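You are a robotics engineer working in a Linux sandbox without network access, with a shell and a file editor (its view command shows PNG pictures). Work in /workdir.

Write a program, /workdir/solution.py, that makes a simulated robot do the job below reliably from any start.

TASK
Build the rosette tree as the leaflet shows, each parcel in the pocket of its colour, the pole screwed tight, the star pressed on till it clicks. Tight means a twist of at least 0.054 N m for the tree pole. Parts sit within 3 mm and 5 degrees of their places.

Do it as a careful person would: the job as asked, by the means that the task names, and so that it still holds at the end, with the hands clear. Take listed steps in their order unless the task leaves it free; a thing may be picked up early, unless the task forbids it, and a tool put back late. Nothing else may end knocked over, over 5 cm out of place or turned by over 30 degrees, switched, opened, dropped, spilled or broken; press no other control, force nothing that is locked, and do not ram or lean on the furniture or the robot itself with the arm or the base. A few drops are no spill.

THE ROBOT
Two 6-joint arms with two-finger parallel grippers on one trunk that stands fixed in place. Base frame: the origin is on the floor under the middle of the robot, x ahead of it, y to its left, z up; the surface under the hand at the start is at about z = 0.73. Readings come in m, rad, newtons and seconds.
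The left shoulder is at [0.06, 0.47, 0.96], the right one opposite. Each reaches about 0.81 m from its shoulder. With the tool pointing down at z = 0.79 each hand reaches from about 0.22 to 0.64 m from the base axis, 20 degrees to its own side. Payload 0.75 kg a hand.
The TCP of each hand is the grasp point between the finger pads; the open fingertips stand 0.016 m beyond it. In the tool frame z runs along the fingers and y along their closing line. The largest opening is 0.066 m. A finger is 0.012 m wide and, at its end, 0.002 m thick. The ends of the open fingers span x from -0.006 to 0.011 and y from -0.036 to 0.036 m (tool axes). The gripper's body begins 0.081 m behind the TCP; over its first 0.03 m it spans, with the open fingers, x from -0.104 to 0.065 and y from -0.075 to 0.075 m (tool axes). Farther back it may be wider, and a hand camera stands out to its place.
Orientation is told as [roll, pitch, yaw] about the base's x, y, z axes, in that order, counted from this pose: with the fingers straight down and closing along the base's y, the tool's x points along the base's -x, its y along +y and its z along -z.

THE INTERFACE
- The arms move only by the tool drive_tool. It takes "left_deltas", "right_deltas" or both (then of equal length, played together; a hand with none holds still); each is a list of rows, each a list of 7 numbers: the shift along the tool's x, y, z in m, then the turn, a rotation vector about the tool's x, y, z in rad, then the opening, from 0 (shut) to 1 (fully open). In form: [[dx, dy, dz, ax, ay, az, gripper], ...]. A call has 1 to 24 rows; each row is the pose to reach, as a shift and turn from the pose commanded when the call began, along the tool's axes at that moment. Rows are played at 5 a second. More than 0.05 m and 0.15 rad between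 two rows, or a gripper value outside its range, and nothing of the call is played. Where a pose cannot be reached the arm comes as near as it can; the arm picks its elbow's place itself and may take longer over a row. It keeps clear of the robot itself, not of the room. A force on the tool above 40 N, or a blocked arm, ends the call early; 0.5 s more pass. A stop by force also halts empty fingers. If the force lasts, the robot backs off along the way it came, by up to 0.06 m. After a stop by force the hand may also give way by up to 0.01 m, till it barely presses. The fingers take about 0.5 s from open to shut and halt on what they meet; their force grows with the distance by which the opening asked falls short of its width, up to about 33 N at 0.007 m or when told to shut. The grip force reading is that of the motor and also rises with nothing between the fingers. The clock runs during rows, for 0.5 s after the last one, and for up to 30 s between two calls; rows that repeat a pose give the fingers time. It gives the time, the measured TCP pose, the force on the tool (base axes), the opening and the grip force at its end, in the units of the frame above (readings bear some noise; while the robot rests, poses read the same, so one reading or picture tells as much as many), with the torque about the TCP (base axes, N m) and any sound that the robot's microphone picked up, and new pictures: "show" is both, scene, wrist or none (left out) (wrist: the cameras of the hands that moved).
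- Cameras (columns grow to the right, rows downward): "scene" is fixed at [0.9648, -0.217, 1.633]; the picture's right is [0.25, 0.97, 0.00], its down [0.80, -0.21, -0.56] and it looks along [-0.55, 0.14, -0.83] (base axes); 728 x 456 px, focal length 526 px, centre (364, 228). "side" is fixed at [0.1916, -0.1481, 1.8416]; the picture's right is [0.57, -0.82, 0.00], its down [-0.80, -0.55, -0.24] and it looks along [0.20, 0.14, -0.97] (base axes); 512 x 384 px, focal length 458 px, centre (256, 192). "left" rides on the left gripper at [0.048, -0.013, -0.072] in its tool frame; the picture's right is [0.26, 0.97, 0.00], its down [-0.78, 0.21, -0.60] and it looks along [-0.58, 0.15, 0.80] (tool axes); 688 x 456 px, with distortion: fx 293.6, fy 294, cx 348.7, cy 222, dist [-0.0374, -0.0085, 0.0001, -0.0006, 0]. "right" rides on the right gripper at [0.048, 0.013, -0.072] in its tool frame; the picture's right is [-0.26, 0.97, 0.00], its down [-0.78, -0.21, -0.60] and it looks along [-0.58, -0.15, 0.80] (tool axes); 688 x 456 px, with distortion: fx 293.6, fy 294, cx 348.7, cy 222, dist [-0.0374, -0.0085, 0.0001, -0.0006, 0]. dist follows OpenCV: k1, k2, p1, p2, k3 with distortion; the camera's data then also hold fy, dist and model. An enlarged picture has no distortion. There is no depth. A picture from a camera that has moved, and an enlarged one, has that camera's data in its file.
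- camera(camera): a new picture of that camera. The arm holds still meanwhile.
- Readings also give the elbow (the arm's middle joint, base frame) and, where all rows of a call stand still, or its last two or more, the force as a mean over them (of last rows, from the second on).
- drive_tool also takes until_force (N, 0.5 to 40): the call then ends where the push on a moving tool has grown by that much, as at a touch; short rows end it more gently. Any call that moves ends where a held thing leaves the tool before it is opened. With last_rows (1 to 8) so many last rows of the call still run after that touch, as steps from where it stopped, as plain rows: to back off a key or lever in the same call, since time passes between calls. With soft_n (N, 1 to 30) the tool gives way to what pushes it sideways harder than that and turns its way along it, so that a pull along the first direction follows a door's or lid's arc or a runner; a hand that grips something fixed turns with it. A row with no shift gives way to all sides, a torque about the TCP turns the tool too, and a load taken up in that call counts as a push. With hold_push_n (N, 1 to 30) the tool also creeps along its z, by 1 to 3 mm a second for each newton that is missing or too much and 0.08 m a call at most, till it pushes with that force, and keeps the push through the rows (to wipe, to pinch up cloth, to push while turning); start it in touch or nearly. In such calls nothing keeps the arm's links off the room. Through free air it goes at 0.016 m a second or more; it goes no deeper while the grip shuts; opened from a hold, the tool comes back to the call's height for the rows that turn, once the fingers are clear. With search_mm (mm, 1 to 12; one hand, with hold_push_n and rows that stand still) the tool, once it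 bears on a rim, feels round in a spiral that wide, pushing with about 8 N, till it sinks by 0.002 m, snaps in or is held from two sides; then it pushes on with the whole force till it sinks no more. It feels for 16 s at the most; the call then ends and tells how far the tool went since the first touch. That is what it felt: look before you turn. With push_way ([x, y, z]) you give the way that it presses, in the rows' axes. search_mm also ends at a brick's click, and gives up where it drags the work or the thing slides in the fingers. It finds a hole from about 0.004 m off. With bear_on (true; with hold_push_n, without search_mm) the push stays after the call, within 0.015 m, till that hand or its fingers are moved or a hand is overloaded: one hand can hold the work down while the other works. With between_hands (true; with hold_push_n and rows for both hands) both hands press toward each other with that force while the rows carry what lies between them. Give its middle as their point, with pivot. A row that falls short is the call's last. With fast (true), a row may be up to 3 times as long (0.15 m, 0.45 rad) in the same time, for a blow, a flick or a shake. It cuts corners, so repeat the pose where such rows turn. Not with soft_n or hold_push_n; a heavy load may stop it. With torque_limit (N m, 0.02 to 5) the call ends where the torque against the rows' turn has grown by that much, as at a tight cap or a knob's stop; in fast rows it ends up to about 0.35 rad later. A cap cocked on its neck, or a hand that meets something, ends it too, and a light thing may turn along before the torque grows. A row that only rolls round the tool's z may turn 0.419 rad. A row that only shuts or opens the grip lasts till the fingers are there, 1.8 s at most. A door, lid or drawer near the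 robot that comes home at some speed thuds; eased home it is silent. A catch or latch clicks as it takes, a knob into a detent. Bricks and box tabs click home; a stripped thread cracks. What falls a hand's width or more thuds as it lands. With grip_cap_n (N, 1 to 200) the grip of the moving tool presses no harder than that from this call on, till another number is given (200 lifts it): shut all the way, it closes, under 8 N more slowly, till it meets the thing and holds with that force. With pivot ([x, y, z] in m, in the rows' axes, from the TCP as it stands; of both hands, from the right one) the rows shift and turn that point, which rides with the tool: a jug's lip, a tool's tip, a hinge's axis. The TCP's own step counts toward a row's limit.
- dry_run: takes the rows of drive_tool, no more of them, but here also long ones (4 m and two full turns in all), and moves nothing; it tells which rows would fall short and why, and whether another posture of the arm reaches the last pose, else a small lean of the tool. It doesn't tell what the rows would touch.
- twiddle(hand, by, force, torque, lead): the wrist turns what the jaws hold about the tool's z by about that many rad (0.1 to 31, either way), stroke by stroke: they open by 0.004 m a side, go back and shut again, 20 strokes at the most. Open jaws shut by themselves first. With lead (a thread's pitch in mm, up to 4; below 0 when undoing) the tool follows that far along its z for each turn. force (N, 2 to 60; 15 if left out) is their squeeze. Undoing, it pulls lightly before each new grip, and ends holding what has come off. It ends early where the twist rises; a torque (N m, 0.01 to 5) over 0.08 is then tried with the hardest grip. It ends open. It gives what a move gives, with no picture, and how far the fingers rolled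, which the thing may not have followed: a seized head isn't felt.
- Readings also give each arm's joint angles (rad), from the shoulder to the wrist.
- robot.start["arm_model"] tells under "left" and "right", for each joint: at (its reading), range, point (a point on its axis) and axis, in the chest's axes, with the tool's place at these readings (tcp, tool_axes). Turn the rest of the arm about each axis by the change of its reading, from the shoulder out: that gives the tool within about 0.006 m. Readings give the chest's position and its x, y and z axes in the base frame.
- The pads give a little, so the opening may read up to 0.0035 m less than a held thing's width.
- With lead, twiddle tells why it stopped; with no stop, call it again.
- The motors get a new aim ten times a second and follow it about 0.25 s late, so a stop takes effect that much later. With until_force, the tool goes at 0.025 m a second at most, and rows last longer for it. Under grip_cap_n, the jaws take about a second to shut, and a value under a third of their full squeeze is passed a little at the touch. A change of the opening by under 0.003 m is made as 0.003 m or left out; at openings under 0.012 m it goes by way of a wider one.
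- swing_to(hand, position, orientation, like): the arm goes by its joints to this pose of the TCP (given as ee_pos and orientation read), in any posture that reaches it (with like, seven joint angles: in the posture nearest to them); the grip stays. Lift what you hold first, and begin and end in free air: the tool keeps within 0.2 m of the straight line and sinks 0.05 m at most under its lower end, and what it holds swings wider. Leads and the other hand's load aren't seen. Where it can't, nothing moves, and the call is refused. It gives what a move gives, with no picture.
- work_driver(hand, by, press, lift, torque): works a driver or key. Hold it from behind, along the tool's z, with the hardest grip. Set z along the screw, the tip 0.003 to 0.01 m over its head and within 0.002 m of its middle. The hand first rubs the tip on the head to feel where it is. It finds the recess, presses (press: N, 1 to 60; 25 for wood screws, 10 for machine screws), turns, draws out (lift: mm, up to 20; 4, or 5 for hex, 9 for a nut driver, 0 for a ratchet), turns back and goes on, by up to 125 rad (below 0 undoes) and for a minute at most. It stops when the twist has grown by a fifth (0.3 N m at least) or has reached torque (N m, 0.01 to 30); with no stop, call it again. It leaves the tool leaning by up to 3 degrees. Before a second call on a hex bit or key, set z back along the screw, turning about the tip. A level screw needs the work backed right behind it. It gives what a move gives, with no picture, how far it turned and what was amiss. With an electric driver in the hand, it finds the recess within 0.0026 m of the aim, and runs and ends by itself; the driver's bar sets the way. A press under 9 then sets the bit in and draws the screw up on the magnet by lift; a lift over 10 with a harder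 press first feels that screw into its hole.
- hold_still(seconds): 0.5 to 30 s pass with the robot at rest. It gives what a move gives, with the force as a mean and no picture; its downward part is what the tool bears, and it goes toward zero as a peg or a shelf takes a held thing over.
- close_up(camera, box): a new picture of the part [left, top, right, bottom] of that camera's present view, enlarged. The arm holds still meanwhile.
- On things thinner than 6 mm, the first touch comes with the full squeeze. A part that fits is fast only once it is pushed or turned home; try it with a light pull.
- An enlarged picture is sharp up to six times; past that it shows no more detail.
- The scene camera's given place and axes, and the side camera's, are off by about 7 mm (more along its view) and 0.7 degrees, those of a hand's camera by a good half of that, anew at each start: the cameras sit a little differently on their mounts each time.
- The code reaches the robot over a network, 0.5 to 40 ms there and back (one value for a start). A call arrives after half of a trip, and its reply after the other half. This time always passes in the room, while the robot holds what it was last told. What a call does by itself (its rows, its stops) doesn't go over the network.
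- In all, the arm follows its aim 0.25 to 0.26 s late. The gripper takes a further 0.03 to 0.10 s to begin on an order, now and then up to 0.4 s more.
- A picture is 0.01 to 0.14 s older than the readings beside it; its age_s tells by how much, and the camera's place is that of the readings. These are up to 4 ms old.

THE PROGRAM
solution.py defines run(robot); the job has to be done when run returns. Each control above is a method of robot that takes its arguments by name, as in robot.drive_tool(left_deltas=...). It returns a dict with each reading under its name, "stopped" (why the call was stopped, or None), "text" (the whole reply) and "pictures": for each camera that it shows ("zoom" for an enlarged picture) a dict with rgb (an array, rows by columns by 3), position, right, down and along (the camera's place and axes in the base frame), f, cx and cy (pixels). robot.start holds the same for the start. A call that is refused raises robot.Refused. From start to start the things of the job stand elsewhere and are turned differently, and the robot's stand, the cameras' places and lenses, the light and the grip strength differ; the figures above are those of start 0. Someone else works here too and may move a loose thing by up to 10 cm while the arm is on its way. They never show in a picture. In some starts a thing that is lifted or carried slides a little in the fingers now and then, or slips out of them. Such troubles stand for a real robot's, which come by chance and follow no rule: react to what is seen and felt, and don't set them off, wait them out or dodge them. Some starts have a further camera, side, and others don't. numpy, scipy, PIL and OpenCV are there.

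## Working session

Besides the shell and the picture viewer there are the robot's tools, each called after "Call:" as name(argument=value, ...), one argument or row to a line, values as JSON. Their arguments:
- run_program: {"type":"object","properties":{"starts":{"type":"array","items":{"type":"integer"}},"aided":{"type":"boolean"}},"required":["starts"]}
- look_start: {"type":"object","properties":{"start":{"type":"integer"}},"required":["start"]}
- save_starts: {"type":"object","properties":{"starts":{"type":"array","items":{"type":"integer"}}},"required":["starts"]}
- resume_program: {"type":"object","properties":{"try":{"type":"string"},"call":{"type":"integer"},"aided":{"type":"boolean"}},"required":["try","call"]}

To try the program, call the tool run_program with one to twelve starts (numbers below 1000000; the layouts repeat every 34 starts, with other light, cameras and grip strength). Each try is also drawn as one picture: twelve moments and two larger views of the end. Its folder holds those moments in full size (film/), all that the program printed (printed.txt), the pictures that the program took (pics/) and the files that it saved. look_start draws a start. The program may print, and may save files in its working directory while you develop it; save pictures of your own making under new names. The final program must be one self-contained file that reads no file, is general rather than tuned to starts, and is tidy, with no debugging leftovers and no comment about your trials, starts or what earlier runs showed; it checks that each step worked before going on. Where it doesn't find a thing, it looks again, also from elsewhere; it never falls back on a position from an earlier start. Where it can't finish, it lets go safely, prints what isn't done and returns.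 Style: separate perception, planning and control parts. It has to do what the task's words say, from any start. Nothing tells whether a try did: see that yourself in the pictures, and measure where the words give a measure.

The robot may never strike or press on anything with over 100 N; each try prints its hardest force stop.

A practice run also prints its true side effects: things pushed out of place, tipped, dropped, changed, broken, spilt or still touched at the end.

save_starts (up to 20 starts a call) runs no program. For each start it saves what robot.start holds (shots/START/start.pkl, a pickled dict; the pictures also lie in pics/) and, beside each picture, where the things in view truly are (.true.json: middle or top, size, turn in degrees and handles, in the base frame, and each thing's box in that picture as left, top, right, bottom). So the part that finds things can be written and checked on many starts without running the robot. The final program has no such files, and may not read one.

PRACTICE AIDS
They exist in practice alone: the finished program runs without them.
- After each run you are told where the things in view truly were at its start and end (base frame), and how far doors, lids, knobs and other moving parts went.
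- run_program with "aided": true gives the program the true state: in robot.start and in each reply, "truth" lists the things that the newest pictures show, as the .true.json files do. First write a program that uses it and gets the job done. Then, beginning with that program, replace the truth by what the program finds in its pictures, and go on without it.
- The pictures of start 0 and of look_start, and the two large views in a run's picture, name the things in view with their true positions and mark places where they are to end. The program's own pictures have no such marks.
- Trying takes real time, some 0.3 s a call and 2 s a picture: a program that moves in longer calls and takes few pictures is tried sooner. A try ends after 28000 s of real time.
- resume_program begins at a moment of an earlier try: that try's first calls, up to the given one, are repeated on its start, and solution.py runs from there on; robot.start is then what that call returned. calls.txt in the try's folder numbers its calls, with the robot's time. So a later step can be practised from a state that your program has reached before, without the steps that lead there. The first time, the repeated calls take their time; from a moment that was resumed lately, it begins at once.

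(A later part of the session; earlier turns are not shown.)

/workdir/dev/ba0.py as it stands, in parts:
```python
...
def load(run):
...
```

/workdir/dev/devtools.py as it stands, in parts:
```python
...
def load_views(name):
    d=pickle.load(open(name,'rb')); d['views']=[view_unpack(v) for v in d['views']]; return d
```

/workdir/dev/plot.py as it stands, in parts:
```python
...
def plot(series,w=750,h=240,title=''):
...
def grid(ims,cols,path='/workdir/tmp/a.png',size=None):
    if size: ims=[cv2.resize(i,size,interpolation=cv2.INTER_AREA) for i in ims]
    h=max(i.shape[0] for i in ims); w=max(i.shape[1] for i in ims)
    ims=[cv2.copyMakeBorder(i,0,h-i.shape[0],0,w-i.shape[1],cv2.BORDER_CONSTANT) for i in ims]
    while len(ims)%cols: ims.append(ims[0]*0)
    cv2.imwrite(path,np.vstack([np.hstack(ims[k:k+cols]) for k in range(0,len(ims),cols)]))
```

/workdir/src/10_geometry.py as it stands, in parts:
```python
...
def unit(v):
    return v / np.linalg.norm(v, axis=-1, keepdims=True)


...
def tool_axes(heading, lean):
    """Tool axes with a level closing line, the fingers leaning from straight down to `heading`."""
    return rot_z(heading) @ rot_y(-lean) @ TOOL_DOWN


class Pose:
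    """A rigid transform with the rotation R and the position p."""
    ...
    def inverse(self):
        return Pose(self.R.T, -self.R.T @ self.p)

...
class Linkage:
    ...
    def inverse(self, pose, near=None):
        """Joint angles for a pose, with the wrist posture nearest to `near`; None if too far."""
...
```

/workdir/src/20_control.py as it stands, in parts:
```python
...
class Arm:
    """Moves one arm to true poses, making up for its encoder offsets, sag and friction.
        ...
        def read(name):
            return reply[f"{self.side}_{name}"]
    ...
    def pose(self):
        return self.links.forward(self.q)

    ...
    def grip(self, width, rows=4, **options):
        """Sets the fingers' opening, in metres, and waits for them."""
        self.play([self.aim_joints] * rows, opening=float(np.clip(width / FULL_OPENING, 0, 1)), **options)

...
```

```bash
cd /workdir && cat src/20_control.py src/30_views.py
```

```text
# =============================================================================================
# Control
# =============================================================================================

class Trouble(Exception):
    """A step did not go as planned."""


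class Arm:
    """Moves one arm to true poses, making up for its encoder offsets, sag and friction.

    `motor` holds the joint angles as the motors read them, `q` the true ones.
    """

    ROW_SHIFT, ROW_TURN, ROW_JOINT = 0.04, 0.13, 0.2
    AT_REST = np.array([3, 3, 3, 8, 8, 8]) * 1e-4

    def __init__(self, robot, side):
        self.robot, self.side = robot, side
        self.links = Linkage(robot.start["arm_model"][side], robot.start["chest position"])
        self.offsets = np.zeros(6)
        self.lens_error = Pose()
        self.learned_lag = {1: np.zeros(6), -1: np.zeros(6)}
        self.opening = 1.0
        self.note(robot.start)
        self.aim, self.aim_joints = self.links.forward(self.motor), self.motor.copy()

    # ----- readings

    def note(self, reply):
        """Takes over the readings of a reply; the fine TCP reading refines the coarse joints."""
        def read(name):
            return reply[f"{self.side}_{name}"]
        coarse = self.links.from_readings(read("joint angles"))
        model = self.links.forward(coarse)
        axes = Rotation.from_euler("xyz", read("orientation")).as_matrix() @ TOOL_DOWN
        miss = np.r_[read("ee_pos") - model.p, rot_log(axes @ model.R.T)]
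        weights = 1 / np.array([1e-4] * 3 + [1.2e-3] * 3)
        J = self.links.jacobian(coarse) * weights[:, None]
        self.motor = coarse + np.linalg.solve(J.T @ J + np.eye(6) / 7e-4 ** 2, J.T @ (miss * weights))
        self.width, self.force = read("grip_width"), np.array(read("force"))
        self.reply = reply

    @property
    def q(self):
        return self.motor + self.offsets

    @property
    def pose(self):
        return self.links.forward(self.q)

    # ----- the joints' friction

    def lag(self, q, way):
        """How far each joint stands from its command while it turns in the direction `way`."""
        upper = math.sin(q[1] + 0.2)
        fore = math.sin(q[1] + q[2])
        hand = self.links.forward(q).R[:, 2] @ level(q[0])
        rising = np.array([-3.2, -3.3 + 8 * upper + 1.1 * fore + 3.5 * hand, -4.5 + 4.2 * fore + 1.7 * hand,
                           -3.5, -4.5 + 3.8 * hand, -4.5]) * 1e-3 + self.learned_lag[1]
        falling = np.array([2.4, 5.6 + 28.8 * upper + 21.5 * fore + 4.9 * hand, 14 * fore - 1.9 * hand,
                            4.5, 2.8 + 6 * hand, 3.0]) * 1e-3 + self.learned_lag[-1]
        return (rising * (1 + way) + falling * (1 - way)) / 2

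    def learn_lag(self, moved, rate):
        for way in (1, -1):
            surprise = self.motor - self.aim_joints - self.lag(self.q, way)
            sliding = moved * way > 3 * self.AT_REST
            self.learned_lag[way] += rate * np.clip(surprise, -0.01, 0.01) * sliding * [1, 1, 1, 0, 1, 0]

    # ----- moves

    def play(self, commands, opening=None, **options):
        """Plays motor commands, one a row, in as few calls as the row limits allow."""
        if opening is not None:
            self.opening = opening
        rows, last = [], self.aim
        for command in commands:
            pose = self.links.forward(command)
            shift, turn = last.gap(pose)
            parts = int(max(shift / 0.049, turn / 0.147)) + 1
            rows += [last.towards(pose, k / parts) for k in range(1, parts)] + [pose]
            last = pose
        for first in range(0, len(rows), 24):
            batch = rows[first:first + 24]
            back = self.aim.inverse()
            deltas = [[*step.p, *rot_log(step.R), self.opening] for step in (back @ row for row in batch)]
            deltas = np.array(deltas).tolist()
            self.note(self.robot.drive_tool(**{f"{self.side}_deltas": deltas}, **options))
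            self.aim = batch[-1]
            if self.reply["stopped"]:
                self.aim, self.aim_joints = self.links.forward(self.motor), self.motor.copy()
                raise Trouble(f"the {self.side} arm was stopped: {self.reply['stopped']}")
        self.aim_joints = np.array(commands[-1])

    def follow(self, path, pace=1.0, rest=1, learn=True, **options):
        """Goes through true joint waypoints, leading each joint by its friction."""
        points = [self.q]
        for target in path:
            start = points[-1]
            probes = [self.links.forward(start + (target - start) * k / 4) for k in range(5)]
            shift, turn = 4 * np.max([a.gap(b) for a, b in zip(probes, probes[1:])], axis=0)
            size = max(shift / self.ROW_SHIFT, turn / self.ROW_TURN, np.abs(target - start).max() / self.ROW_JOINT)
            count = int(size / pace) + 1
            points += [start + (target - start) * k / count for k in range(1, count + 1)]
        points = np.array(points)
        steps = np.diff(points, axis=0)
        commands = [q - self.offsets - self.lag(q, np.clip(step / self.AT_REST / 2, -1, 1))
                    for q, step in zip(points[1:], steps)]
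        self.play(commands + commands[-1:] * rest, **options)
        if learn:
            self.learn_lag(steps[-1], 0.15)

    def line(self, goal, spacing=0.02, **options):
        """Goes straight to a pose."""
        start, path = self.pose, [self.q]
        shift, turn = start.gap(goal)
        count = int(max(shift / spacing, turn / 0.1)) + 1
        for k in range(1, count + 1):
            path.append(self.solve(start.towards(goal, k / count), path[-1]))
        self.follow(path[1:], **options)

    def solve(self, pose, near=None):
        q = self.links.inverse(pose, self.q if near is None else near)
        if q is None:
            raise Trouble(f"a pose is out of the {self.side} arm's reach")
        return q

    def settle(self, goal, within=0.0005, turn_within=0.008, tries=8, weights=(1, 1, 1)):
        """Nudges the joints in free air till the tool rests at `goal`; gives the miss left."""
        extra, last_way = np.zeros(6), np.zeros(6)
        for attempt in range(tries + 1):
            now = self.pose
            miss = np.r_[goal.p - now.p, rot_log(goal.R @ now.R.T)]
            distance = np.linalg.norm(miss[:3] * weights)
            if attempt == tries or (distance < within and np.linalg.norm(miss[3:]) < turn_within):
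                break
            scale = np.r_[weights, [0.06] * 3]
            J = self.links.jacobian(self.q) * scale[:, None]
            step = np.linalg.solve(J.T @ J + 0.012 ** 2 * np.eye(6), J.T @ (miss * scale))
            way = np.sign(step) * (np.abs(step) > self.AT_REST)
            extra *= way == last_way
            before = self.motor
            self.play([before + (step + extra) * np.abs(way) - self.lag(self.q, way)] * 2)
            extra += 0.7 * np.clip(step - (self.motor - before), -0.006, 0.006) * np.abs(way)
            last_way = way
        return distance

    def relax(self):
        """Takes the strain out of the joints, so that they do not creep."""
        self.play([self.motor - self.lag(self.q, 0)])

    def swing(self, q):
        """Goes by the joints to true angles in free air; the command is known exactly after it."""
        command = q - self.offsets
        pose = self.links.forward(command)
        angles = Rotation.from_matrix(pose.R @ TOOL_DOWN).as_euler("xyz")
        self.note(self.robot.swing_to(hand=self.side, position=pose.p.tolist(), orientation=angles.tolist(),
                                      like=self.links.to_readings(command)))
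        self.aim, self.aim_joints = pose, command

    def grip(self, width, rows=4, **options):
        """Sets the fingers' opening, in metres, and waits for them."""
        self.play([self.aim_joints] * rows, opening=float(np.clip(width / FULL_OPENING, 0, 1)), **options)

    # ----- the hand's camera

    def true_camera(self, view):
        """Where the camera truly was when it took a picture."""
        mount = self.links.forward(view.motor).inverse() @ view.read
        return self.links.forward(view.motor + self.offsets) @ self.lens_error @ mount

    def look(self, box=None):
        if box is None:
            picture = self.robot.camera(camera=self.side)["pictures"][self.side]
        else:
            picture = self.robot.close_up(camera=self.side, box=[int(b) for b in box])["pictures"]["zoom"]
        view = View(picture, self.side)
        view.motor, view.tool, view.width = self.motor, self.pose, self.width
        view.pose = self.true_camera(view)
        return view
# =============================================================================================
# Perception: pictures and self-calibration
# =============================================================================================

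class View:
    """A picture with its camera; `read` is the camera's pose as told, `pose` the true one."""

    def __init__(self, picture, side):
        self.side = side
        self.rgb = np.ascontiguousarray(picture["rgb"])
        f = picture["f"]
        self.K = np.array([[f, 0, picture["cx"]], [0, picture.get("fy", f), picture["cy"]], [0, 0, 1.0]])
        self.dist = np.array(picture.get("dist", np.zeros(5)), float)
        axes = np.array([picture["right"], picture["down"], picture["along"]]).T
        self.read = self.pose = Pose(Rotation.from_matrix(axes).as_matrix(), picture["position"])
        self.size = self.rgb.shape[1::-1]

    def project(self, points):
        """Pixels of world points; those behind or far beside the camera land outside."""
        local = (np.asarray(points) - self.pose.p) @ self.pose.R
        xy = local[..., :2] / np.maximum(local[..., 2:], 1e-4)
        r2 = np.minimum((xy ** 2).sum(-1, keepdims=True), 3.0)
        xy = xy * (1 + r2 * (self.dist[0] + r2 * self.dist[1]))
        return xy * [self.K[0, 0], self.K[1, 1]] + self.K[:2, 2]

    def normalised(self, pixels):
        pixels = np.asarray(pixels, float).reshape(-1, 1, 2)
        return cv2.undistortPointsIter(pixels, self.K, self.dist, None, None, (3, 20, 1e-9))[:, 0]

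    def rays(self, pixels):
        xy = self.normalised(pixels)
        return unit(np.c_[xy, np.ones(len(xy))]) @ self.pose.R.T

    def onto_level(self, pixels, height):
        rays = self.rays(pixels)
        return self.pose.p + rays * ((height - self.pose.p[2]) / rays[:, 2:])

    def inside(self, pixels, border=0):
        return ((pixels >= border) & (pixels <= np.array(self.size) - 1 - border)).all(-1)


def find_features(view, sift):
    """SIFT features away from the black fingers: normalised places and descriptors."""
    grey = cv2.cvtColor(view.rgb, cv2.COLOR_RGB2GRAY)
    bright = np.percentile(grey, 80)
    dark = (cv2.GaussianBlur(view.rgb.max(2), (0, 0), 1.5) < 0.33 * bright).astype(np.uint8)
    dark = cv2.dilate(cv2.morphologyEx(dark, cv2.MORPH_OPEN, np.ones((15, 15))), np.ones((17, 17)))
    keys, descriptors = sift.detectAndCompute(cv2.convertScaleAbs(grey, alpha=140 / bright), 1 - dark)
    return view.normalised([k.pt for k in keys]), np.sqrt(descriptors / descriptors.sum(1, keepdims=True))


def match_features(first, second):
    """Index pairs of features that look alike and agree on one relative pose."""
    distance = np.sqrt(np.maximum(2 - 2 * first[1] @ second[1].T, 0))
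    best, nearest = distance.argmin(1), np.partition(distance, 1, axis=1)
    mutual = distance.argmin(0)[best] == np.arange(len(best))
    a = np.flatnonzero((nearest[:, 0] < 0.78 * nearest[:, 1]) & mutual)
    if len(a) < 16:
        return []
    _, agree = cv2.findEssentialMat(first[0][a], second[0][best[a]], np.eye(3), cv2.USAC_FAST, 0.99, 0.003, 300)
    if agree is None or agree.sum() < 12:
        return []
    a = a[agree.ravel() > 0]
    return zip(a, best[a])


def find_tracks(views):
    """Features seen in three views or more, as arrays: view index, track index, normalised place."""
    sift = cv2.SIFT_create(1000, contrastThreshold=0.02, enable_precise_upscale=True)
    features = [find_features(view, sift) for view in views]
    track_of = {}
    for i, j in itertools.combinations(range(len(views)), 2):
        for a, b in match_features(features[i], features[j]):
            one, other = track_of.setdefault((i, a), {i: a}), track_of.setdefault((j, b), {j: b})
            if not one.keys() & other.keys():
                one.update(other)
                track_of.update(dict.fromkeys(other.items(), one))
    tracks = [t for t in {id(t): t for t in track_of.values()}.values() if len(t) >= 3]
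    seen = [(i, k, features[i][0][a]) for k, track in enumerate(tracks) for i, a in track.items()]
    return tuple(np.array(column) for column in zip(*seen))


def sum_by(index, values):
    total = np.zeros((index.max() + 1,) + values.shape[1:])
    np.add.at(total, index, values)
    return total


def calibrate(arms, views):
    """Finds each arm's encoder offsets and its camera's mounting error by bundle adjustment.

    Gives the features' places in the world and the median miss in pixels.
    """
    view_of, track_of, seen = find_tracks(views)
    prior = np.tile([0.03, 0.02, 0.02, 0.06, 0.06, 0.06] + [0.004] * 3 + [0.007] * 2, len(arms))

    def cameras(x):
        for arm, error in zip(arms.values(), x.reshape(len(arms), -1)):
            arm.offsets, arm.lens_error = error[:6].copy(), Pose(rot_exp([*error[9:], 0]), error[6:9])
        poses = [arms[v.side].true_camera(v) for v in views]
        return np.array([c.p for c in poses]), np.array([c.R for c in poses])

    x = np.zeros(len(prior))
    P, R = cameras(x)
    rays = unit(np.einsum("nij,nj->ni", R[view_of], np.c_[seen, np.ones(len(seen))]))
    across = np.eye(3) - rays[:, :, None] * rays[:, None, :]
    points = np.linalg.solve(sum_by(track_of, across + 1e-3 * np.eye(3)),
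                             sum_by(track_of, across @ P[view_of][..., None] + 1e-3 * (P[view_of] + 0.4 * rays)[..., None]))[..., 0]
    f = views[0].K[0, 0]
    for step in range(14):
        P, R = cameras(x)
        moves = [cameras(x + 1e-6 * e) for e in np.eye(len(x))]
        by_error = np.stack([np.c_[p - P, rot_log(r @ R.transpose(0, 2, 1))] for p, r in moves], -1) / 1e-6
        offset = points[track_of] - P[view_of]
        local = np.einsum("nji,nj->ni", R[view_of], offset)
        depth = np.maximum(local[:, 2:], 0.03)
        miss = (local[:, :2] / depth - seen) * f
        slope = np.concatenate([np.tile(np.eye(2), (len(miss), 1, 1)), -(local[:, :2] / depth)[..., None]], 2)
        J_point = f / depth[..., None] * slope @ R[view_of].transpose(0, 2, 1)
        J_error = np.concatenate([-J_point, np.cross(J_point, offset[:, None])], 2) @ by_error[view_of]
        size = np.linalg.norm(miss, axis=1)
        weight = ((local[:, 2] > 0.03) / (1 + (size / max(0.6, 16 * 0.6 ** step)) ** 2) / 0.25)[:, None, None]
        to_error, to_point = (weight * J_error).transpose(0, 2, 1), (weight * J_point).transpose(0, 2, 1)
        inverse = np.linalg.inv(sum_by(track_of, to_point @ J_point) + 100 * np.eye(3))
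        coupling, pull = sum_by(track_of, to_error @ J_point), sum_by(track_of, to_point @ miss[..., None])
        reduced = coupling @ inverse
        H = (to_error @ J_error).sum(0) + np.diag(prior ** -2) - (reduced @ coupling.transpose(0, 2, 1)).sum(0)
        g = (to_error @ miss[..., None]).sum(0)[:, 0] + x / prior ** 2 - (reduced @ pull).sum(0)[:, 0]
        change = -np.linalg.solve(H, g)
        points -= (inverse @ (pull + (change @ coupling)[..., None]))[..., 0]
        x += change
    for view, p, r in zip(views, *cameras(x)):
        view.pose, view.tool = Pose(r, p), arms[view.side].links.forward(view.motor + arms[view.side].offsets)
    return points[sum_by(track_of, 1.0 * (size < 1)) >= 3], np.median(size)
```

```bash
cd /workdir && cat dev/build.sh dev/devtools.py dev/plot.py dev/e4.py tmp/t1.py; cat runs/006_start5/printed.txt; ls runs/006_start5
```

```text
#!/bin/bash
# usage: build.sh [dev files...]
cd /workdir
python3 - "$@" <<'P'
import glob,sys
parts=[open(f).read().strip('\n') for f in sorted(glob.glob('src/*.py'))]
if len(sys.argv)>1: parts+=[open('dev/devtools.py').read()]+[open(f).read() for f in sys.argv[1:]]
open('solution.py','w').write('\n\n\n'.join(parts)+'\n')
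P
python3 -m py_compile solution.py
import pickle, time, os, sys
np.set_printoptions(precision=4, suppress=True, linewidth=200)
class Rec:
    """records calls"""
    def __init__(s, robot): s._r=robot; s.start=robot.start; s.Refused=robot.Refused; s.log=[]; s.n=0
    def __getattr__(s, name):
        f=getattr(s._r,name)
        def call(**kw):
            r=f(**kw); s.n+=1
            return r
        return call
def view_pack(v):
    d=dict(v.__dict__)
    for k in list(d):
        if isinstance(d[k],Pose): d[k]=('pose',d[k].R,d[k].p)
    d['rgb']=cv2.imencode('.png',v.rgb)[1]
    return d
def view_unpack(d):
    v=View.__new__(View); v.__dict__.update({k:(Pose(x[1],x[2]) if isinstance(x,tuple) and len(x)==3 and isinstance(x[0],str) else x) for k,x in d.items()}); v.rgb=cv2.imdecode(d['rgb'],1); return v
def save_views(name, views, **extra): pickle.dump(dict(views=[view_pack(v) for v in views], **extra), open(name,'wb'))
def load_views(name):
    d=pickle.load(open(name,'rb')); d['views']=[view_unpack(v) for v in d['views']]; return d
import cv2,numpy as np
COL=[(200,0,0),(0,0,220),(0,150,0),(0,140,200),(150,0,150),(100,100,100)]
def plot(series,w=750,h=240,title=''):
    im=np.full((h,w,3),255,np.uint8)
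    series=[(np.arange(len(s)),np.array(s,float)) if not isinstance(s,tuple) else (np.array(s[0],float),np.array(s[1],float)) for s in series]
    x0=min(s[0].min() for s in series);x1=max(s[0].max() for s in series);y0=min(np.nanmin(s[1]) for s in series);y1=max(np.nanmax(s[1]) for s in series)+1e-12
    X=lambda x:(50+(x-x0)/(x1-x0+1e-12)*(w-60)); Y=lambda y:(h-15-(y-y0)/(y1-y0)*(h-30))
    for v in np.linspace(y0,y1,5): cv2.line(im,(50,int(Y(v))),(w,int(Y(v))),(225,)*3); cv2.putText(im,'%.4g'%v,(0,int(Y(v))+4),0,0.38,(0,0,0))
    for v in np.linspace(x0,x1,6): cv2.putText(im,'%.4g'%v,(int(X(v))-15,h-2),0,0.38,(0,0,0))
    for k,(x,y) in enumerate(series):
        ok=np.isfinite(y); P=np.c_[X(x[ok]),Y(y[ok])].astype(np.int32); cv2.polylines(im,[P],False,COL[k%6],1,cv2.LINE_AA)
        for p in P: cv2.circle(im,tuple(p.tolist()),1,COL[k%6],-1)
    cv2.putText(im,title,(60,12),0,0.45,(0,0,0)); return im
def grid(ims,cols,path='/workdir/tmp/a.png',size=None):
    if size: ims=[cv2.resize(i,size,interpolation=cv2.INTER_AREA) for i in ims]
    h=max(i.shape[0] for i in ims); w=max(i.shape[1] for i in ims)
    ims=[cv2.copyMakeBorder(i,0,h-i.shape[0],0,w-i.shape[1],cv2.BORDER_CONSTANT) for i in ims]
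    while len(ims)%cols: ims.append(ims[0]*0)
    cv2.imwrite(path,np.vstack([np.hstack(ims[k:k+cols]) for k in range(0,len(ims),cols)]))
CAL=[((0.30,0.42,1.02),0.0,-0.25),((0.42,0.42,0.98),0.5,0.0),((0.42,0.30,0.92),1.1,0.3),((0.33,0.22,0.98),0.2,-0.2),((0.40,0.12,0.90),0.9,0.6),((0.36,0.05,0.95),0.1,0.15),((0.28,0.0,0.93),0.9,0.1),((0.40,0.2,1.02),0.2,0.8),((0.35,0.25,0.87),0.6,0.2)]
def zoom_at(a,X,half):
    v=a.look(); c=v.project(np.array(X)); d=np.linalg.norm(np.array(X)-v.pose.p); h=max(38,half/d*294)
    b=np.array([c[0]-1.5*h,c[1]-h,c[0]+1.5*h,c[1]+h]); b[[0,2]]+=max(0,-b[0])-max(0,b[2]-688); b[[1,3]]+=max(0,-b[1])-max(0,b[3]-456)
    return [v,a.look(b)]
def park(a):
    s=1 if a.side=='left' else -1
    return a.solve(Pose(tool_axes(0,0.3),[0.25,0.5*s,1.1]),np.zeros(6))
def start_up(robot):
    A={s:Arm(robot,s) for s in('left','right')}; views=[]
    for a in A.values(): a.swing(park(a))
    for a in A.values():
        s=1 if a.side=='left' else -1
        for p,h,l in CAL:
            a.follow([a.solve(Pose(tool_axes(-s*h,l),np.array(p)*[1,s,1]),np.zeros(6))],rest=2); views.append(a.look())
        a.follow([park(a)])
    pts,m=calibrate(A,views); print(len(pts),m,[(a.offsets,a.lens_error.p) for a in A.values()])
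    return A,views,pts
def run(robot):
    A,views,pts=start_up(robot)
    save_views('cal.pkl',views,pts=pts)
    r,l=A['right'],A['left']; out=[]; names=[]
    def shot(a,name,X,heading,lean,back,half,up=0.0):
        R=tool_axes(heading,lean); X=np.array(X)
        d=R@unit(np.array([-0.048,-0.013*(1 if a.side=='right' else -1),0.072]))
        g=Pose(R,X-back*d+[0,0,up])
        hi=Pose(R,[min(g.p[0],0.42),g.p[1],max(0.9,g.p[2])])
        a.follow([a.solve(hi,np.zeros(6))]); a.line(g); e0=a.pose.p-g.p; n=robot.n; e=a.settle(g); print(name,(e0*1e3).round(1),round(e*1e3,2),robot.n-n,a.force); a.relax()
        vs=zoom_at(a,X,half); out.extend(vs); names.extend([name+'_w',name]); a.line(hi)
    robot=Rec(robot); r.robot=l.robot=robot
    shot(r,'large',[0.442,-0.217,0.755],0.6,0.1,0.07,0.02)
    shot(r,'large2',[0.442,-0.217,0.755],0.6,0.7,0.09,0.04,0.02)
    shot(r,'bead',[0.302,-0.008,0.744],1.0,0.0,0.07,0.02)
    shot(r,'bead2',[0.302,-0.008,0.744],1.0,0.6,0.07,0.02,0.02)
    shot(r,'star',[0.29,-0.16,0.748],0.9,-0.2,0.07,0.04)
    shot(r,'star2',[0.29,-0.16,0.748],0.4,0.5,0.09,0.04,0.02)
    shot(r,'star3',[0.29,-0.16,0.748],1.8,0.3,0.09,0.04,0.02)
    shot(r,'tiny',[0.31,-0.365,0.755],0.3,0.0,0.07,0.03)
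    shot(r,'base',[0.48,-0.07,0.76],0.7,0.0,0.12,0.08)
    shot(r,'base2',[0.48,-0.07,0.76],0.7,0.3,0.08,0.02)
    shot(r,'cup',[0.575,-0.165,0.765],0.5,0.4,0.12,0.025,0.01)
    shot(r,'poletop',[0.575,-0.165,0.98],0.5,0.6,0.13,0.025)
    shot(r,'poletop2',[0.575,-0.165,0.98],0.1,1.0,0.15,0.025)
    shot(r,'trunk',[0.567,0.004,0.775],0.7,0.35,0.14,0.03,0.02)
    save_views('geo.pkl',out,names=names)
    # gripper from the side
    out=[]
    r.follow([r.solve(Pose(tool_axes(0,0),[0.35,-0.1,0.93]),np.zeros(6))])
    l.follow([l.solve(Pose(tool_axes(-np.pi/2,1.0),[0.35,0.13,1.05]),np.zeros(6))],rest=3)
    for h,w in((0,0.066),(np.pi/2,0.066),(np.pi/2,0.022),(np.pi/2,0.0),(0,0),(-np.pi/2,0.022),(np.pi/4,0.022),(np.pi,0.022)):
        r.follow([r.solve(Pose(tool_axes(h,0),[0.35,-0.1,0.93]))]); r.grip(w); r.relax()
        vs=zoom_at(l,[0.35,-0.1,1.0],0.105)+zoom_at(l,[0.35,-0.1,0.935],0.03)[1:]+[r.look()]
        for v in vs: v.other=r.pose; v.owidth=r.width
        out+=vs; print(w,r.width)
    save_views('grip.pkl',out)
import glob
for f in sorted(glob.glob('src/*.py')): exec(open(f).read())
exec(open('dev/devtools.py').read())
import json
class FakeRobot:
    def __init__(s,i): s.start=pickle.load(open(f'shots/{i}/start.pkl','rb'))
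for st in (5,0,8):
  run=f'runs/004_start{st}'
  L=pickle.load(open(run+'/log.pkl','rb')); fs=[f for f in sorted(glob.glob(run+'/pics/*.png')) if not f.split('/')[-1].startswith('000')]
  arms={s:Arm(FakeRobot(st),s) for s in('left','right')}
  views=[]
  for r,f in zip([r for r in L if r['tag']=='pic'],fs):
    v=View(dict(r['pic'],rgb=cv2.imread(f)[...,::-1]),r['cam']); v.motor=arms[v.side].links.from_readings(r['q']); views.append(v)
  for sel in (slice(0,90,5),slice(2,90,5),slice(0,90,2)):
    t0=time.time(); pts,m=calibrate(arms,views[sel]); print(st,len(pts),round(m,2),round(time.time()-t0,1))
    for a in arms.values(): print('   ',(a.offsets*1e3).round(1),(a.lens_error.p*1e3).round(1),(rot_log(a.lens_error.R)*1e3).round(1))
v=views[50]; M=arms['right'].links.forward(v.motor).inverse()@v.read; print(M.R,M.p)
490 0.23808839004327143 [(array([-0.0211,  0.0024,  0.0007,  0.0154, -0.0396, -0.0183]), array([0.0045, 0.0018, 0.0022])), (array([-0.0071,  0.0086, -0.005 , -0.0236,  0.0393,  0.0443]), array([-0.    , -0.0004,  0.0025]))]
large [ 0.1  1.2 -0.1] 0.64 8 [ 2.3  1.9 -7. ]
large2 [0.  0.9 2.3] 0.26 4 [-3.1 -3.4  2.7]
bead [-0.9  0.1 -0.2] 0.44 5 [-1.   0.1 -2.3]
bead2 [-2.4  0.6 20.1] 14.87 8 [-3.  -4.3  5.9]
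star [ 1.1  8.  23.6] 13.9 8 [1.9 2.4 4.2]
star2 [ 1.8  8.  30. ] 27.29 8 [-1.8 -0.4  1.7]
star3 [ 0.7 21.4 46. ] 31.2 8 [1.5 1.2 5.6]
tiny [ 2.1 20.1 36.2] 31.3 8 [-7.4 -2.2  2.7]
base [ 0.3 17.9 55.2] 31.99 8 [2.9 4.3 4.3]
base2 [ 3.  17.3 53.4] 35.31 8 [2.7 1.2 5.2]
cup [ 1.7 14.8 50.8] 30.99 8 [2.4 3.  6.3]
poletop [-3.2  4.8 46.8] 25.64 8 [ 0.8 -1.3  5.2]
poletop2 [-6.1  8.1 41.5] 26.2 8 [ 1.3 -0.2  4.4]
trunk [ 5.5 10.8 51. ] 22.35 8 [-2.6 -0.4  2.9]
0.066 0.066
0.066 0.066
0.022 0.0215
0.0 0.0
0 0.0
0.022 0.0221
0.022 0.0221
0.022 0.0221
cal.pkl
calls.txt
film
film.png
geo.pkl
grip.pkl
pics
printed.txt
solution.py
```

```bash
cd /workdir && wc -l runs/006_start5/calls.txt && sed -n 1,200p runs/006_start5/calls.txt | cut -c1-220 | sed -n 40,130p
```

```text
295 runs/006_start5/calls.txt
40 55.1 s drive_tool
41 62.3 s drive_tool
42 64.0 s drive_tool
43 64.9 s drive_tool
44 65.9 s drive_tool
45 66.8 s drive_tool
46 67.7 s drive_tool
47 68.7 s drive_tool
48 69.8 s drive_tool
49 70.7 s drive_tool
50 71.7 s drive_tool
51 72.4 s drive_tool
52 72.4 s camera
53 72.5 s close_up
54 74.2 s drive_tool
55 76.0 s drive_tool
56 78.8 s drive_tool
57 79.7 s drive_tool
58 80.7 s drive_tool
59 81.6 s drive_tool
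60 82.5 s drive_tool
61 83.3 s drive_tool
62 83.3 s camera
63 83.3 s close_up
64 86.7 s drive_tool
65 88.8 s drive_tool
66 90.5 s drive_tool
67 91.5 s drive_tool
68 92.4 s drive_tool
69 93.3 s drive_tool
70 94.3 s drive_tool
71 95.2 s drive_tool
72 96.0 s drive_tool
73 96.0 s camera
74 96.0 s close_up
75 97.8 s drive_tool
76 99.5 s drive_tool
77 101.7 s drive_tool
78 102.6 s drive_tool
79 103.6 s drive_tool
80 104.5 s drive_tool
81 105.5 s drive_tool
82 106.4 s drive_tool
83 107.2 s drive_tool
84 108.1 s drive_tool
85 109.0 s drive_tool
86 109.8 s drive_tool
87 109.8 s camera
88 109.8 s close_up
89 111.4 s drive_tool
90 113.5 s drive_tool
91 115.5 s drive_tool
92 116.4 s drive_tool
93 117.3 s drive_tool
94 118.2 s drive_tool
95 119.2 s drive_tool
96 120.1 s drive_tool
97 121.0 s drive_tool
98 122.0 s drive_tool
99 122.9 s drive_tool
100 123.7 s drive_tool
101 123.7 s camera
102 123.7 s close_up
103 125.3 s drive_tool
104 127.8 s drive_tool
105 129.5 s drive_tool
106 130.5 s drive_tool
107 131.2 s drive_tool
108 131.9 s drive_tool
109 132.7 s drive_tool
110 133.6 s drive_tool
111 134.3 s drive_tool
112 135.1 s drive_tool
113 135.8 s drive_tool
114 136.7 s drive_tool
115 136.8 s camera
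116 136.8 s close_up
117 138.2 s drive_tool
118 141.7 s drive_tool
119 143.8 s drive_tool
120 144.8 s drive_tool
121 145.7 s drive_tool
122 146.6 s drive_tool
123 147.6 s drive_tool
124 148.5 s drive_tool
125 149.4 s drive_tool
126 150.4 s drive_tool
127 151.3 s drive_tool
128 152.2 s drive_tool
129 152.3 s camera
130 152.3 s close_up
```

```bash
cd /workdir && cat > tmp/pre.py <<'E'
import glob
for f in sorted(glob.glob('/workdir/src/*.py')): exec(open(f).read())
exec(open('/workdir/dev/devtools.py').read())
exec(open('/workdir/dev/plot.py').read())
import json
class FakeRobot:
    def __init__(s,i): s.start=pickle.load(open(f'/workdir/shots/{i}/start.pkl','rb'))
E
cat > tmp/t2.py <<'E'
exec(open('tmp/pre.py').read())
a=Arm(FakeRobot(5),'right'); print(a.links.limits.T, a.links.shoulder)
def shot(name,X,heading,lean,back,half,up=0.0):
    R=tool_axes(heading,lean); X=np.array(X)
    d=R@unit(np.array([-0.048,-0.013,0.072]))
    g=Pose(R,X-back*d+[0,0,up])
    hi=Pose(R,[min(g.p[0],0.42),g.p[1],max(0.9,g.p[2])])
    print(name,g.p,a.links.inverse(hi,np.zeros(6)),a.links.inverse(g,np.zeros(6)))
shot('large',[0.442,-0.217,0.755],0.6,0.1,0.07,0.02)
shot('large2',[0.442,-0.217,0.755],0.6,0.7,0.09,0.04,0.02)
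shot('bead',[0.302,-0.008,0.744],1.0,0.0,0.07,0.02)
shot('bead2',[0.302,-0.008,0.744],1.0,0.6,0.07,0.02,0.02)
shot('star',[0.29,-0.16,0.748],0.9,-0.2,0.07,0.04)
shot('star2',[0.29,-0.16,0.748],0.4,0.5,0.09,0.04,0.02)
shot('star3',[0.29,-0.16,0.748],1.8,0.3,0.09,0.04,0.02)
shot('tiny',[0.31,-0.365,0.755],0.3,0.0,0.07,0.03)
print(a.robot.start['text'][:3000])
E
python3 tmp/t2.py
```

```text
[[-3.0543 -1.8151  0.0349 -3.0543 -1.8326 -3.0543]
 [ 3.0543  1.2217  3.1067  3.0543  2.1991  3.0543]] [ 0.06 -0.47  0.96]
large [ 0.3998 -0.2332  0.8085] [ 0.6089  0.2369  1.8152 -0.0011  0.9895  0.0095] [ 0.6089  0.4105  1.9084 -0.0013  0.7227  0.0099]
large2 [ 0.3639 -0.2542  0.7998] [ 0.6266 -0.0936  2.4467 -0.1909  0.0903  0.2105] [ 0.6266  0.2709  2.5081  0.0517 -0.3376 -0.0285]
bead [ 0.2725 -0.0347  0.8016] [1.1167 0.5125 1.3718 0.     1.2574 0.1167] [1.1167 0.6574 1.4749 0.     1.0093 0.1167]
bead2 [ 0.2586 -0.0564  0.7899] [ 1.1631  0.1651  2.0544 -0.2783  0.3404  0.3981] [ 1.1631  0.4431  2.1173  1.4342 -0.0927 -1.2986]
star [ 0.2656 -0.1741  0.8121] [0.9574 0.258  1.795  0.0119 1.2884 0.0529] [0.9574 0.423  1.8832 0.0132 1.0352 0.0495]
star2 [ 0.2122 -0.1784  0.8093] [ 1.3243 -0.0999  2.3528 -0.6541  0.6802  1.3981] [ 1.3243  0.18    2.4383 -1.1133  0.4407  1.9329]
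star3 [ 0.2927 -0.2303  0.8242] [ 0.6375 -0.0033  2.174   0.3592  0.8813 -1.3801] [ 0.6375  0.1816  2.2593  0.4759  0.6336 -1.5393]
tiny [ 0.2702 -0.3664  0.8126] [ 0.4578 -0.2475  2.4035  0.      0.9856  0.1578] [0.4578 0.014  2.5227 0.     0.6048 0.1578]
t: 0.0
left_ee_pos: [0.2782, 0.0832, 1.0841]
left_orientation: [0.009, 0.005, 0.0]
left_force: [-0.9, 1.0, -0.5]
left_ft_torque: [0.0, 0.02, -0.04]
left_grip_width: 0.066
left_grasp_force: 0.1
left_joint angles: [1.058, 0.325, 0.0, 1.051, 0.0, 1.778, 1.056]
left_elbow: [0.1349, 0.338, 1.2249]
right_ee_pos: [0.4008, -0.2203, 1.0185]
right_orientation: [-0.007, 0.011, 0.002]
right_force: [0.9, -0.3, 0.3]
right_ft_torque: [-0.04, 0.04, 0.01]
right_grip_width: 0.066
right_grasp_force: 0.0
right_joint angles: [0.632, 0.229, 0.0, 1.412, 0.002, 1.515, 0.63]
right_elbow: [0.162, -0.396, 1.2391]
chest position: [-0.0001, 0.0002, 0.9601]
chest axes: [[1.0, 0.0, 0.0], [0.0, 1.0, 0.0], [0.0, 0.0, 1.0]]
```

```bash
cd /workdir && cat > tmp/t3.py <<'E'
exec(open('tmp/pre.py').read())
d=load_views('runs/006_start5/geo.pkl'); V=dict(zip(d['names'],d['views']))
print([(n,v.size,round(v.K[0,0])) for n,v in V.items() if not n.endswith('_w')])
grid([V[n].rgb[...,::-1] for n in ('large','large2','bead','bead2')],2,'tmp/a.png')
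grid([V[n].rgb[...,::-1] for n in ('star','star2','star3','tiny')],2,'tmp/b.png')
grid([V[n].rgb[...,::-1] for n in ('base','base2','cup','trunk')],2,'tmp/c.png')
grid([V[n].rgb[...,::-1] for n in ('poletop','poletop2','poletop2_w','cup_w')],2,'tmp/d.png')
E
python3 tmp/t3.py
```

```text
[('large', (688, 452), 1745), ('large2', (688, 452), 1029), ('bead', (688, 452), 1745), ('bead2', (688, 452), 1719), ('star', (688, 452), 982), ('star2', (688, 452), 1231), ('star3', (688, 452), 1214), ('tiny', (688, 452), 1478), ('base', (688, 452), 725), ('base2', (688, 452), 1701), ('cup', (688, 452), 1708), ('poletop', (688, 452), 1719), ('poletop2', (688, 452), 1729), ('trunk', (688, 452), 1716)]
```

View /workdir/tmp/a.png

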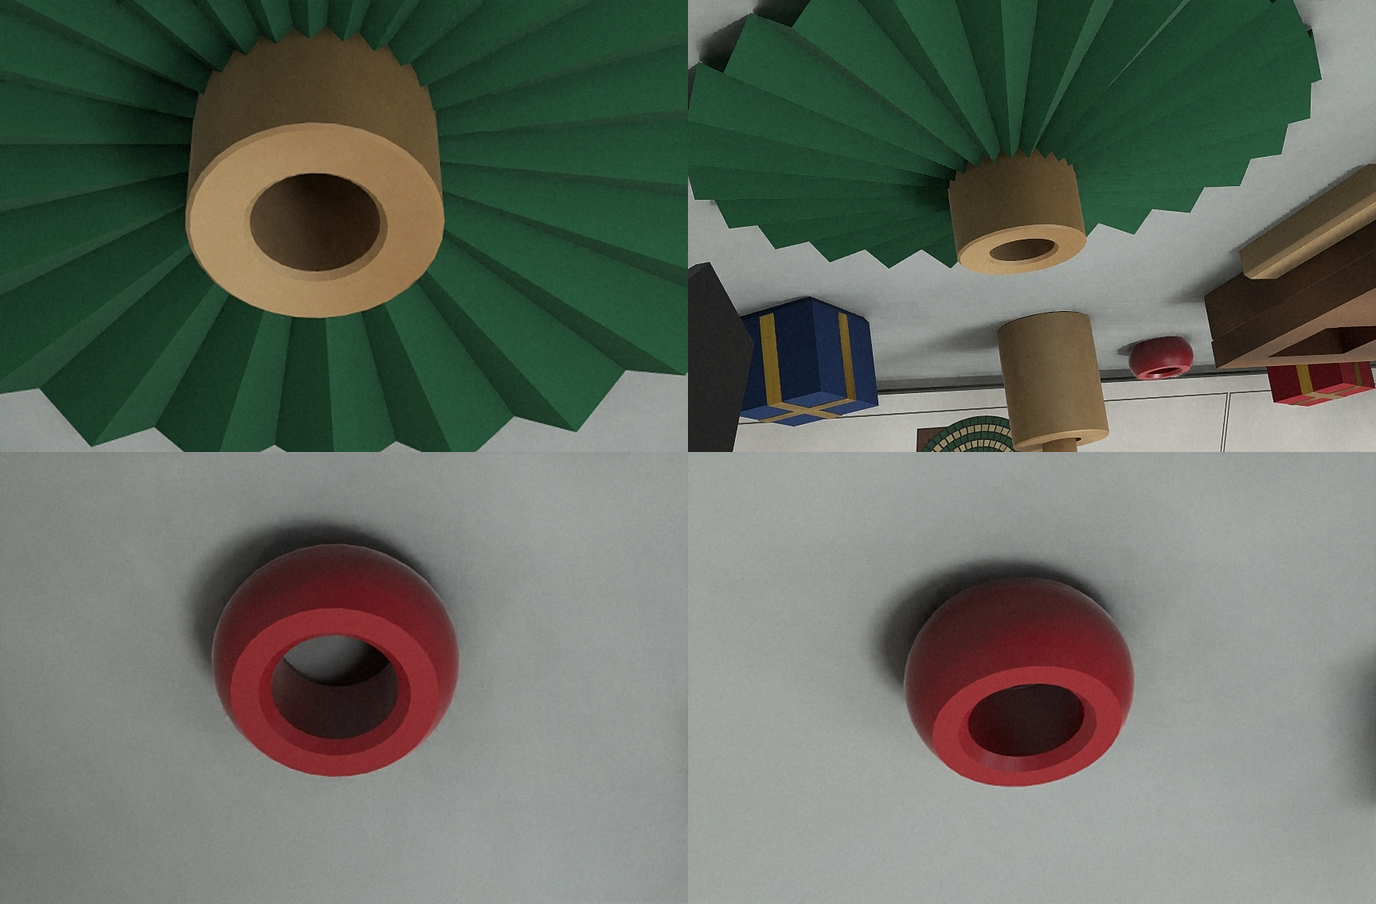

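View /workdir/tmp/b.png

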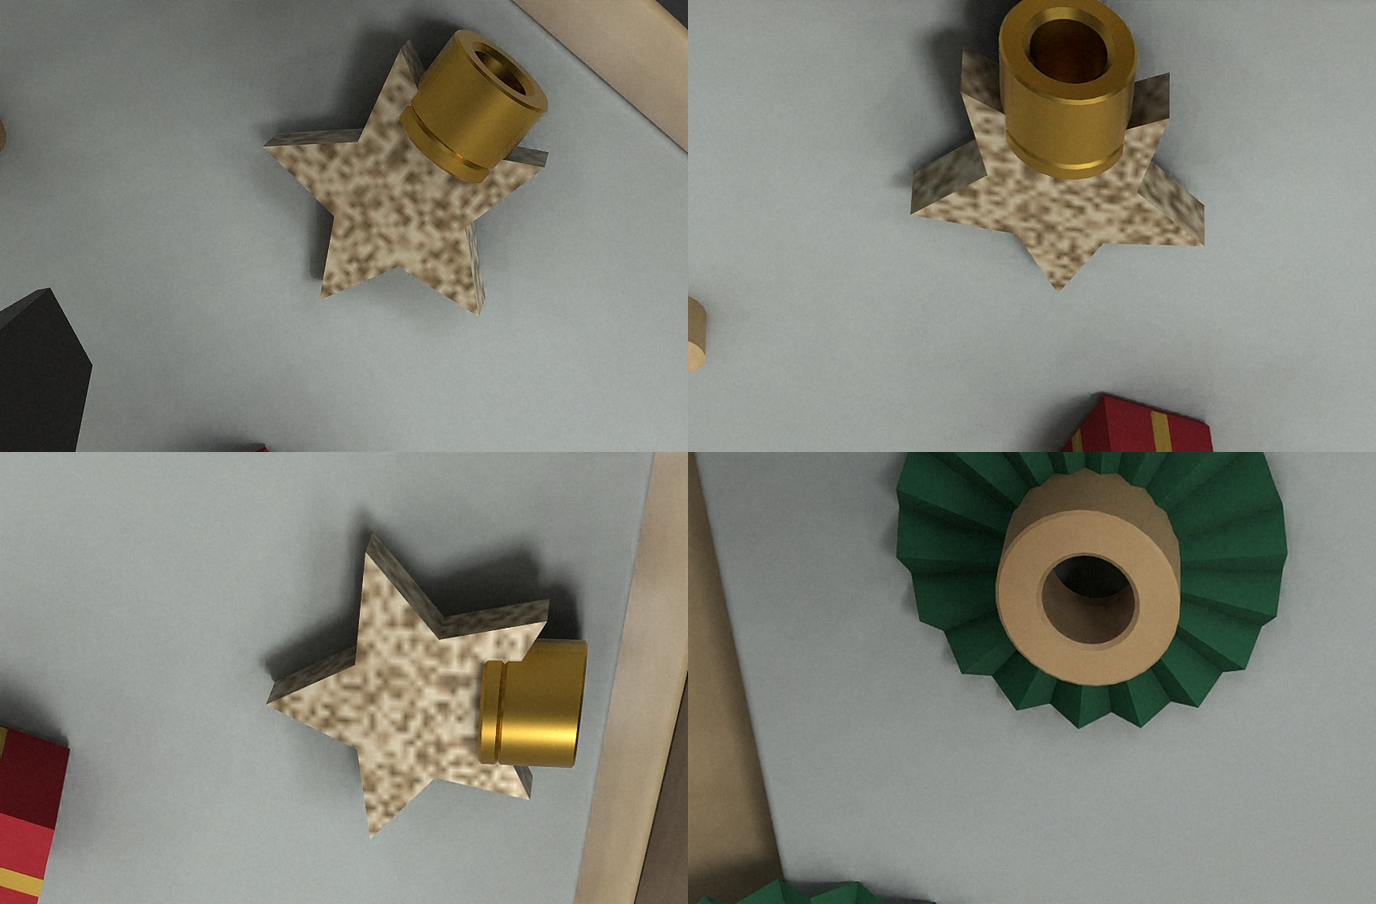

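View /workdir/tmp/c.png

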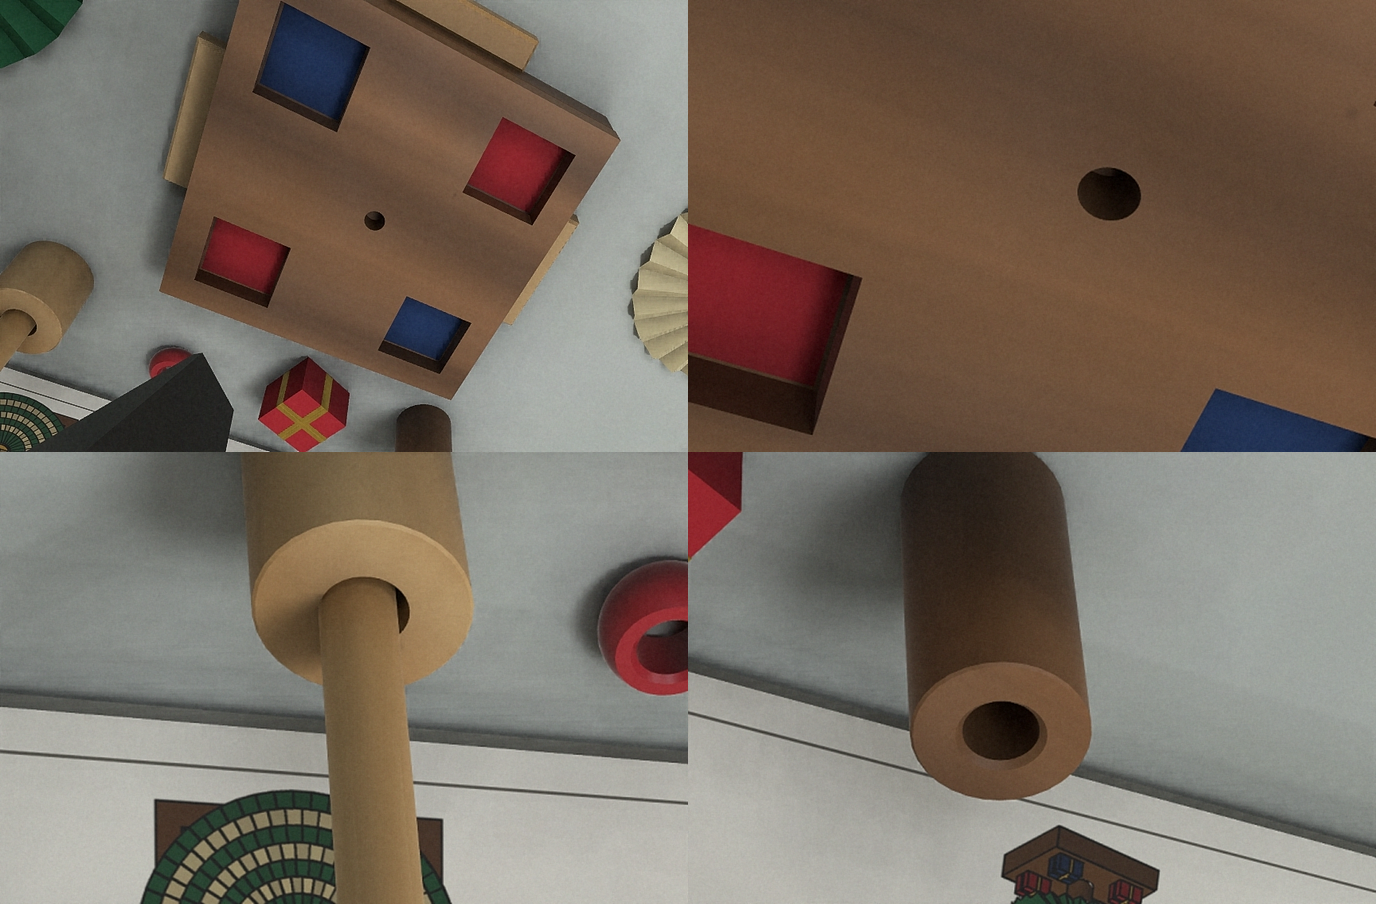

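View /workdir/tmp/d.png

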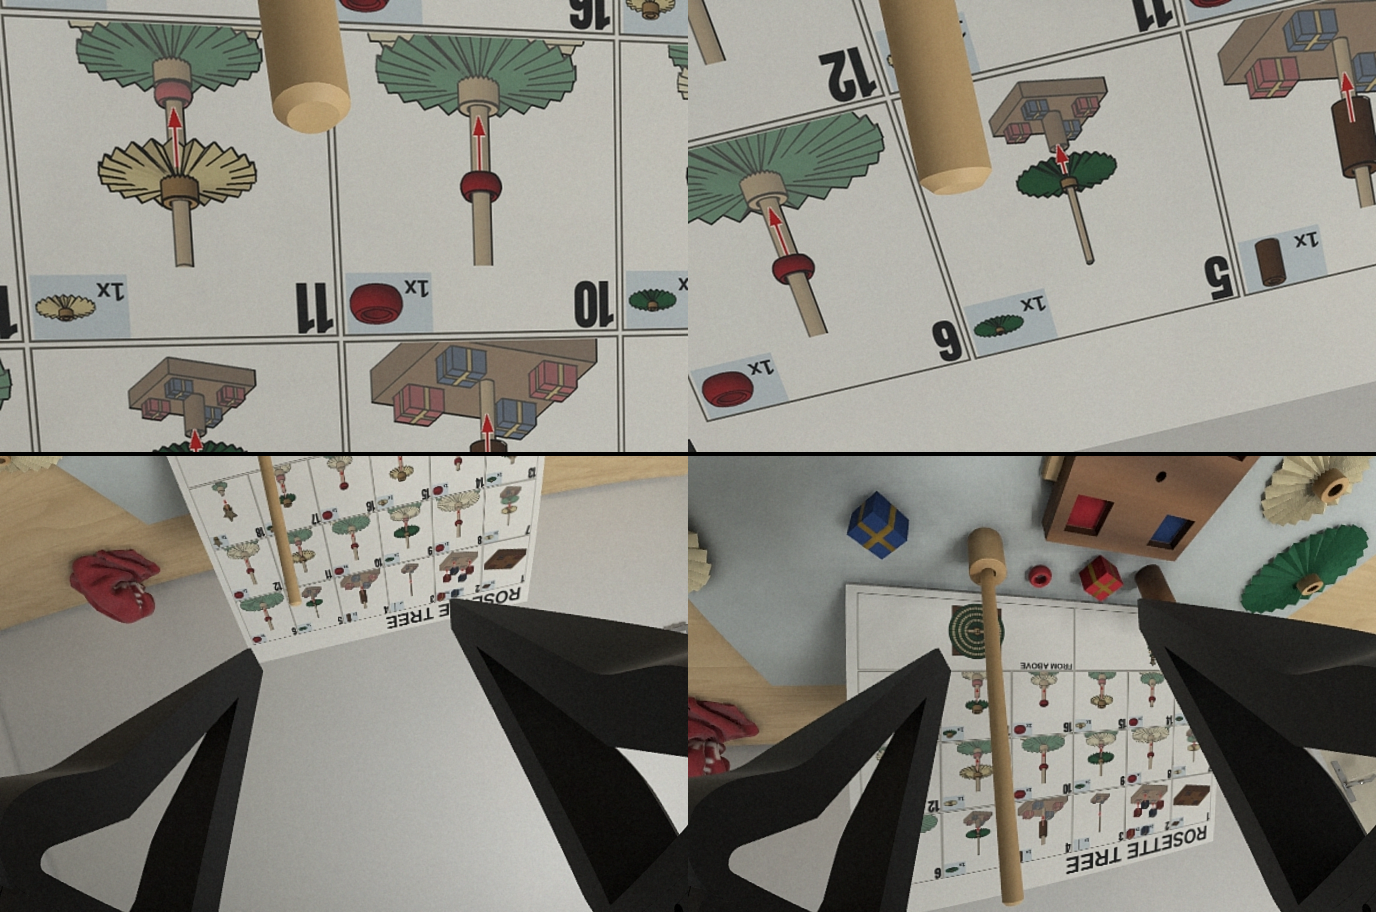

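```bash
cd /workdir && cat > tmp/t3.py <<'E'
exec(open('tmp/pre.py').read())
d=load_views('runs/006_start5/grip.pkl'); V=d['views']
print(len(V))
for k in range(0,32,4): print(k,V[k].other.p,V[k].other.R[:,0],V[k].other.R[:,2],V[k].owidth,V[k].pose.p)
grid([V[k].rgb[::-1,::-1,::-1] for k in (1,5,9,17)],2,'tmp/a.png')
grid([V[k].rgb[::-1,::-1,::-1] for k in (2,10,14,18)],2,'tmp/b.png')
E
python3 tmp/t3.py
```

```text
32
0 [ 0.3532 -0.0842  0.9981] [-0.9977  0.033  -0.06  ] [ 0.0621  0.0662 -0.9959] 0.066 [0.3407 0.2171 1.0453]
4 [ 0.3544 -0.0853  0.995 ] [-0.0284 -0.9975 -0.0641] [ 0.0619  0.0623 -0.9961] 0.066 [0.341  0.2167 1.0456]
8 [ 0.354  -0.0847  0.9946] [-0.0267 -0.9978 -0.06  ] [ 0.0607  0.0582 -0.9965] 0.0215 [0.3411 0.2165 1.0456]
12 [ 0.355  -0.0852  0.9924] [-0.0281 -0.9976 -0.0632] [ 0.0607  0.0614 -0.9963] 0.0 [0.3412 0.2163 1.0455]
16 [ 0.3552 -0.0848  0.9915] [-0.998   0.0339 -0.0542] [ 0.056   0.0547 -0.9969] 0.0 [0.3414 0.2159 1.0452]
20 [ 0.3549 -0.0853  0.9898] [0.0358 0.9976 0.0593] [ 0.0581  0.0572 -0.9967] 0.0221 [0.3415 0.2159 1.0449]
24 [ 0.355  -0.0862  0.9869] [-0.7297 -0.6797 -0.0745] [ 0.0535  0.0519 -0.9972] 0.0221 [0.3416 0.2158 1.0445]
28 [ 0.3543 -0.0856  0.9863] [ 0.998  -0.0349  0.0519] [ 0.0537  0.0519 -0.9972] 0.0221 [0.3416 0.2157 1.0442]
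```

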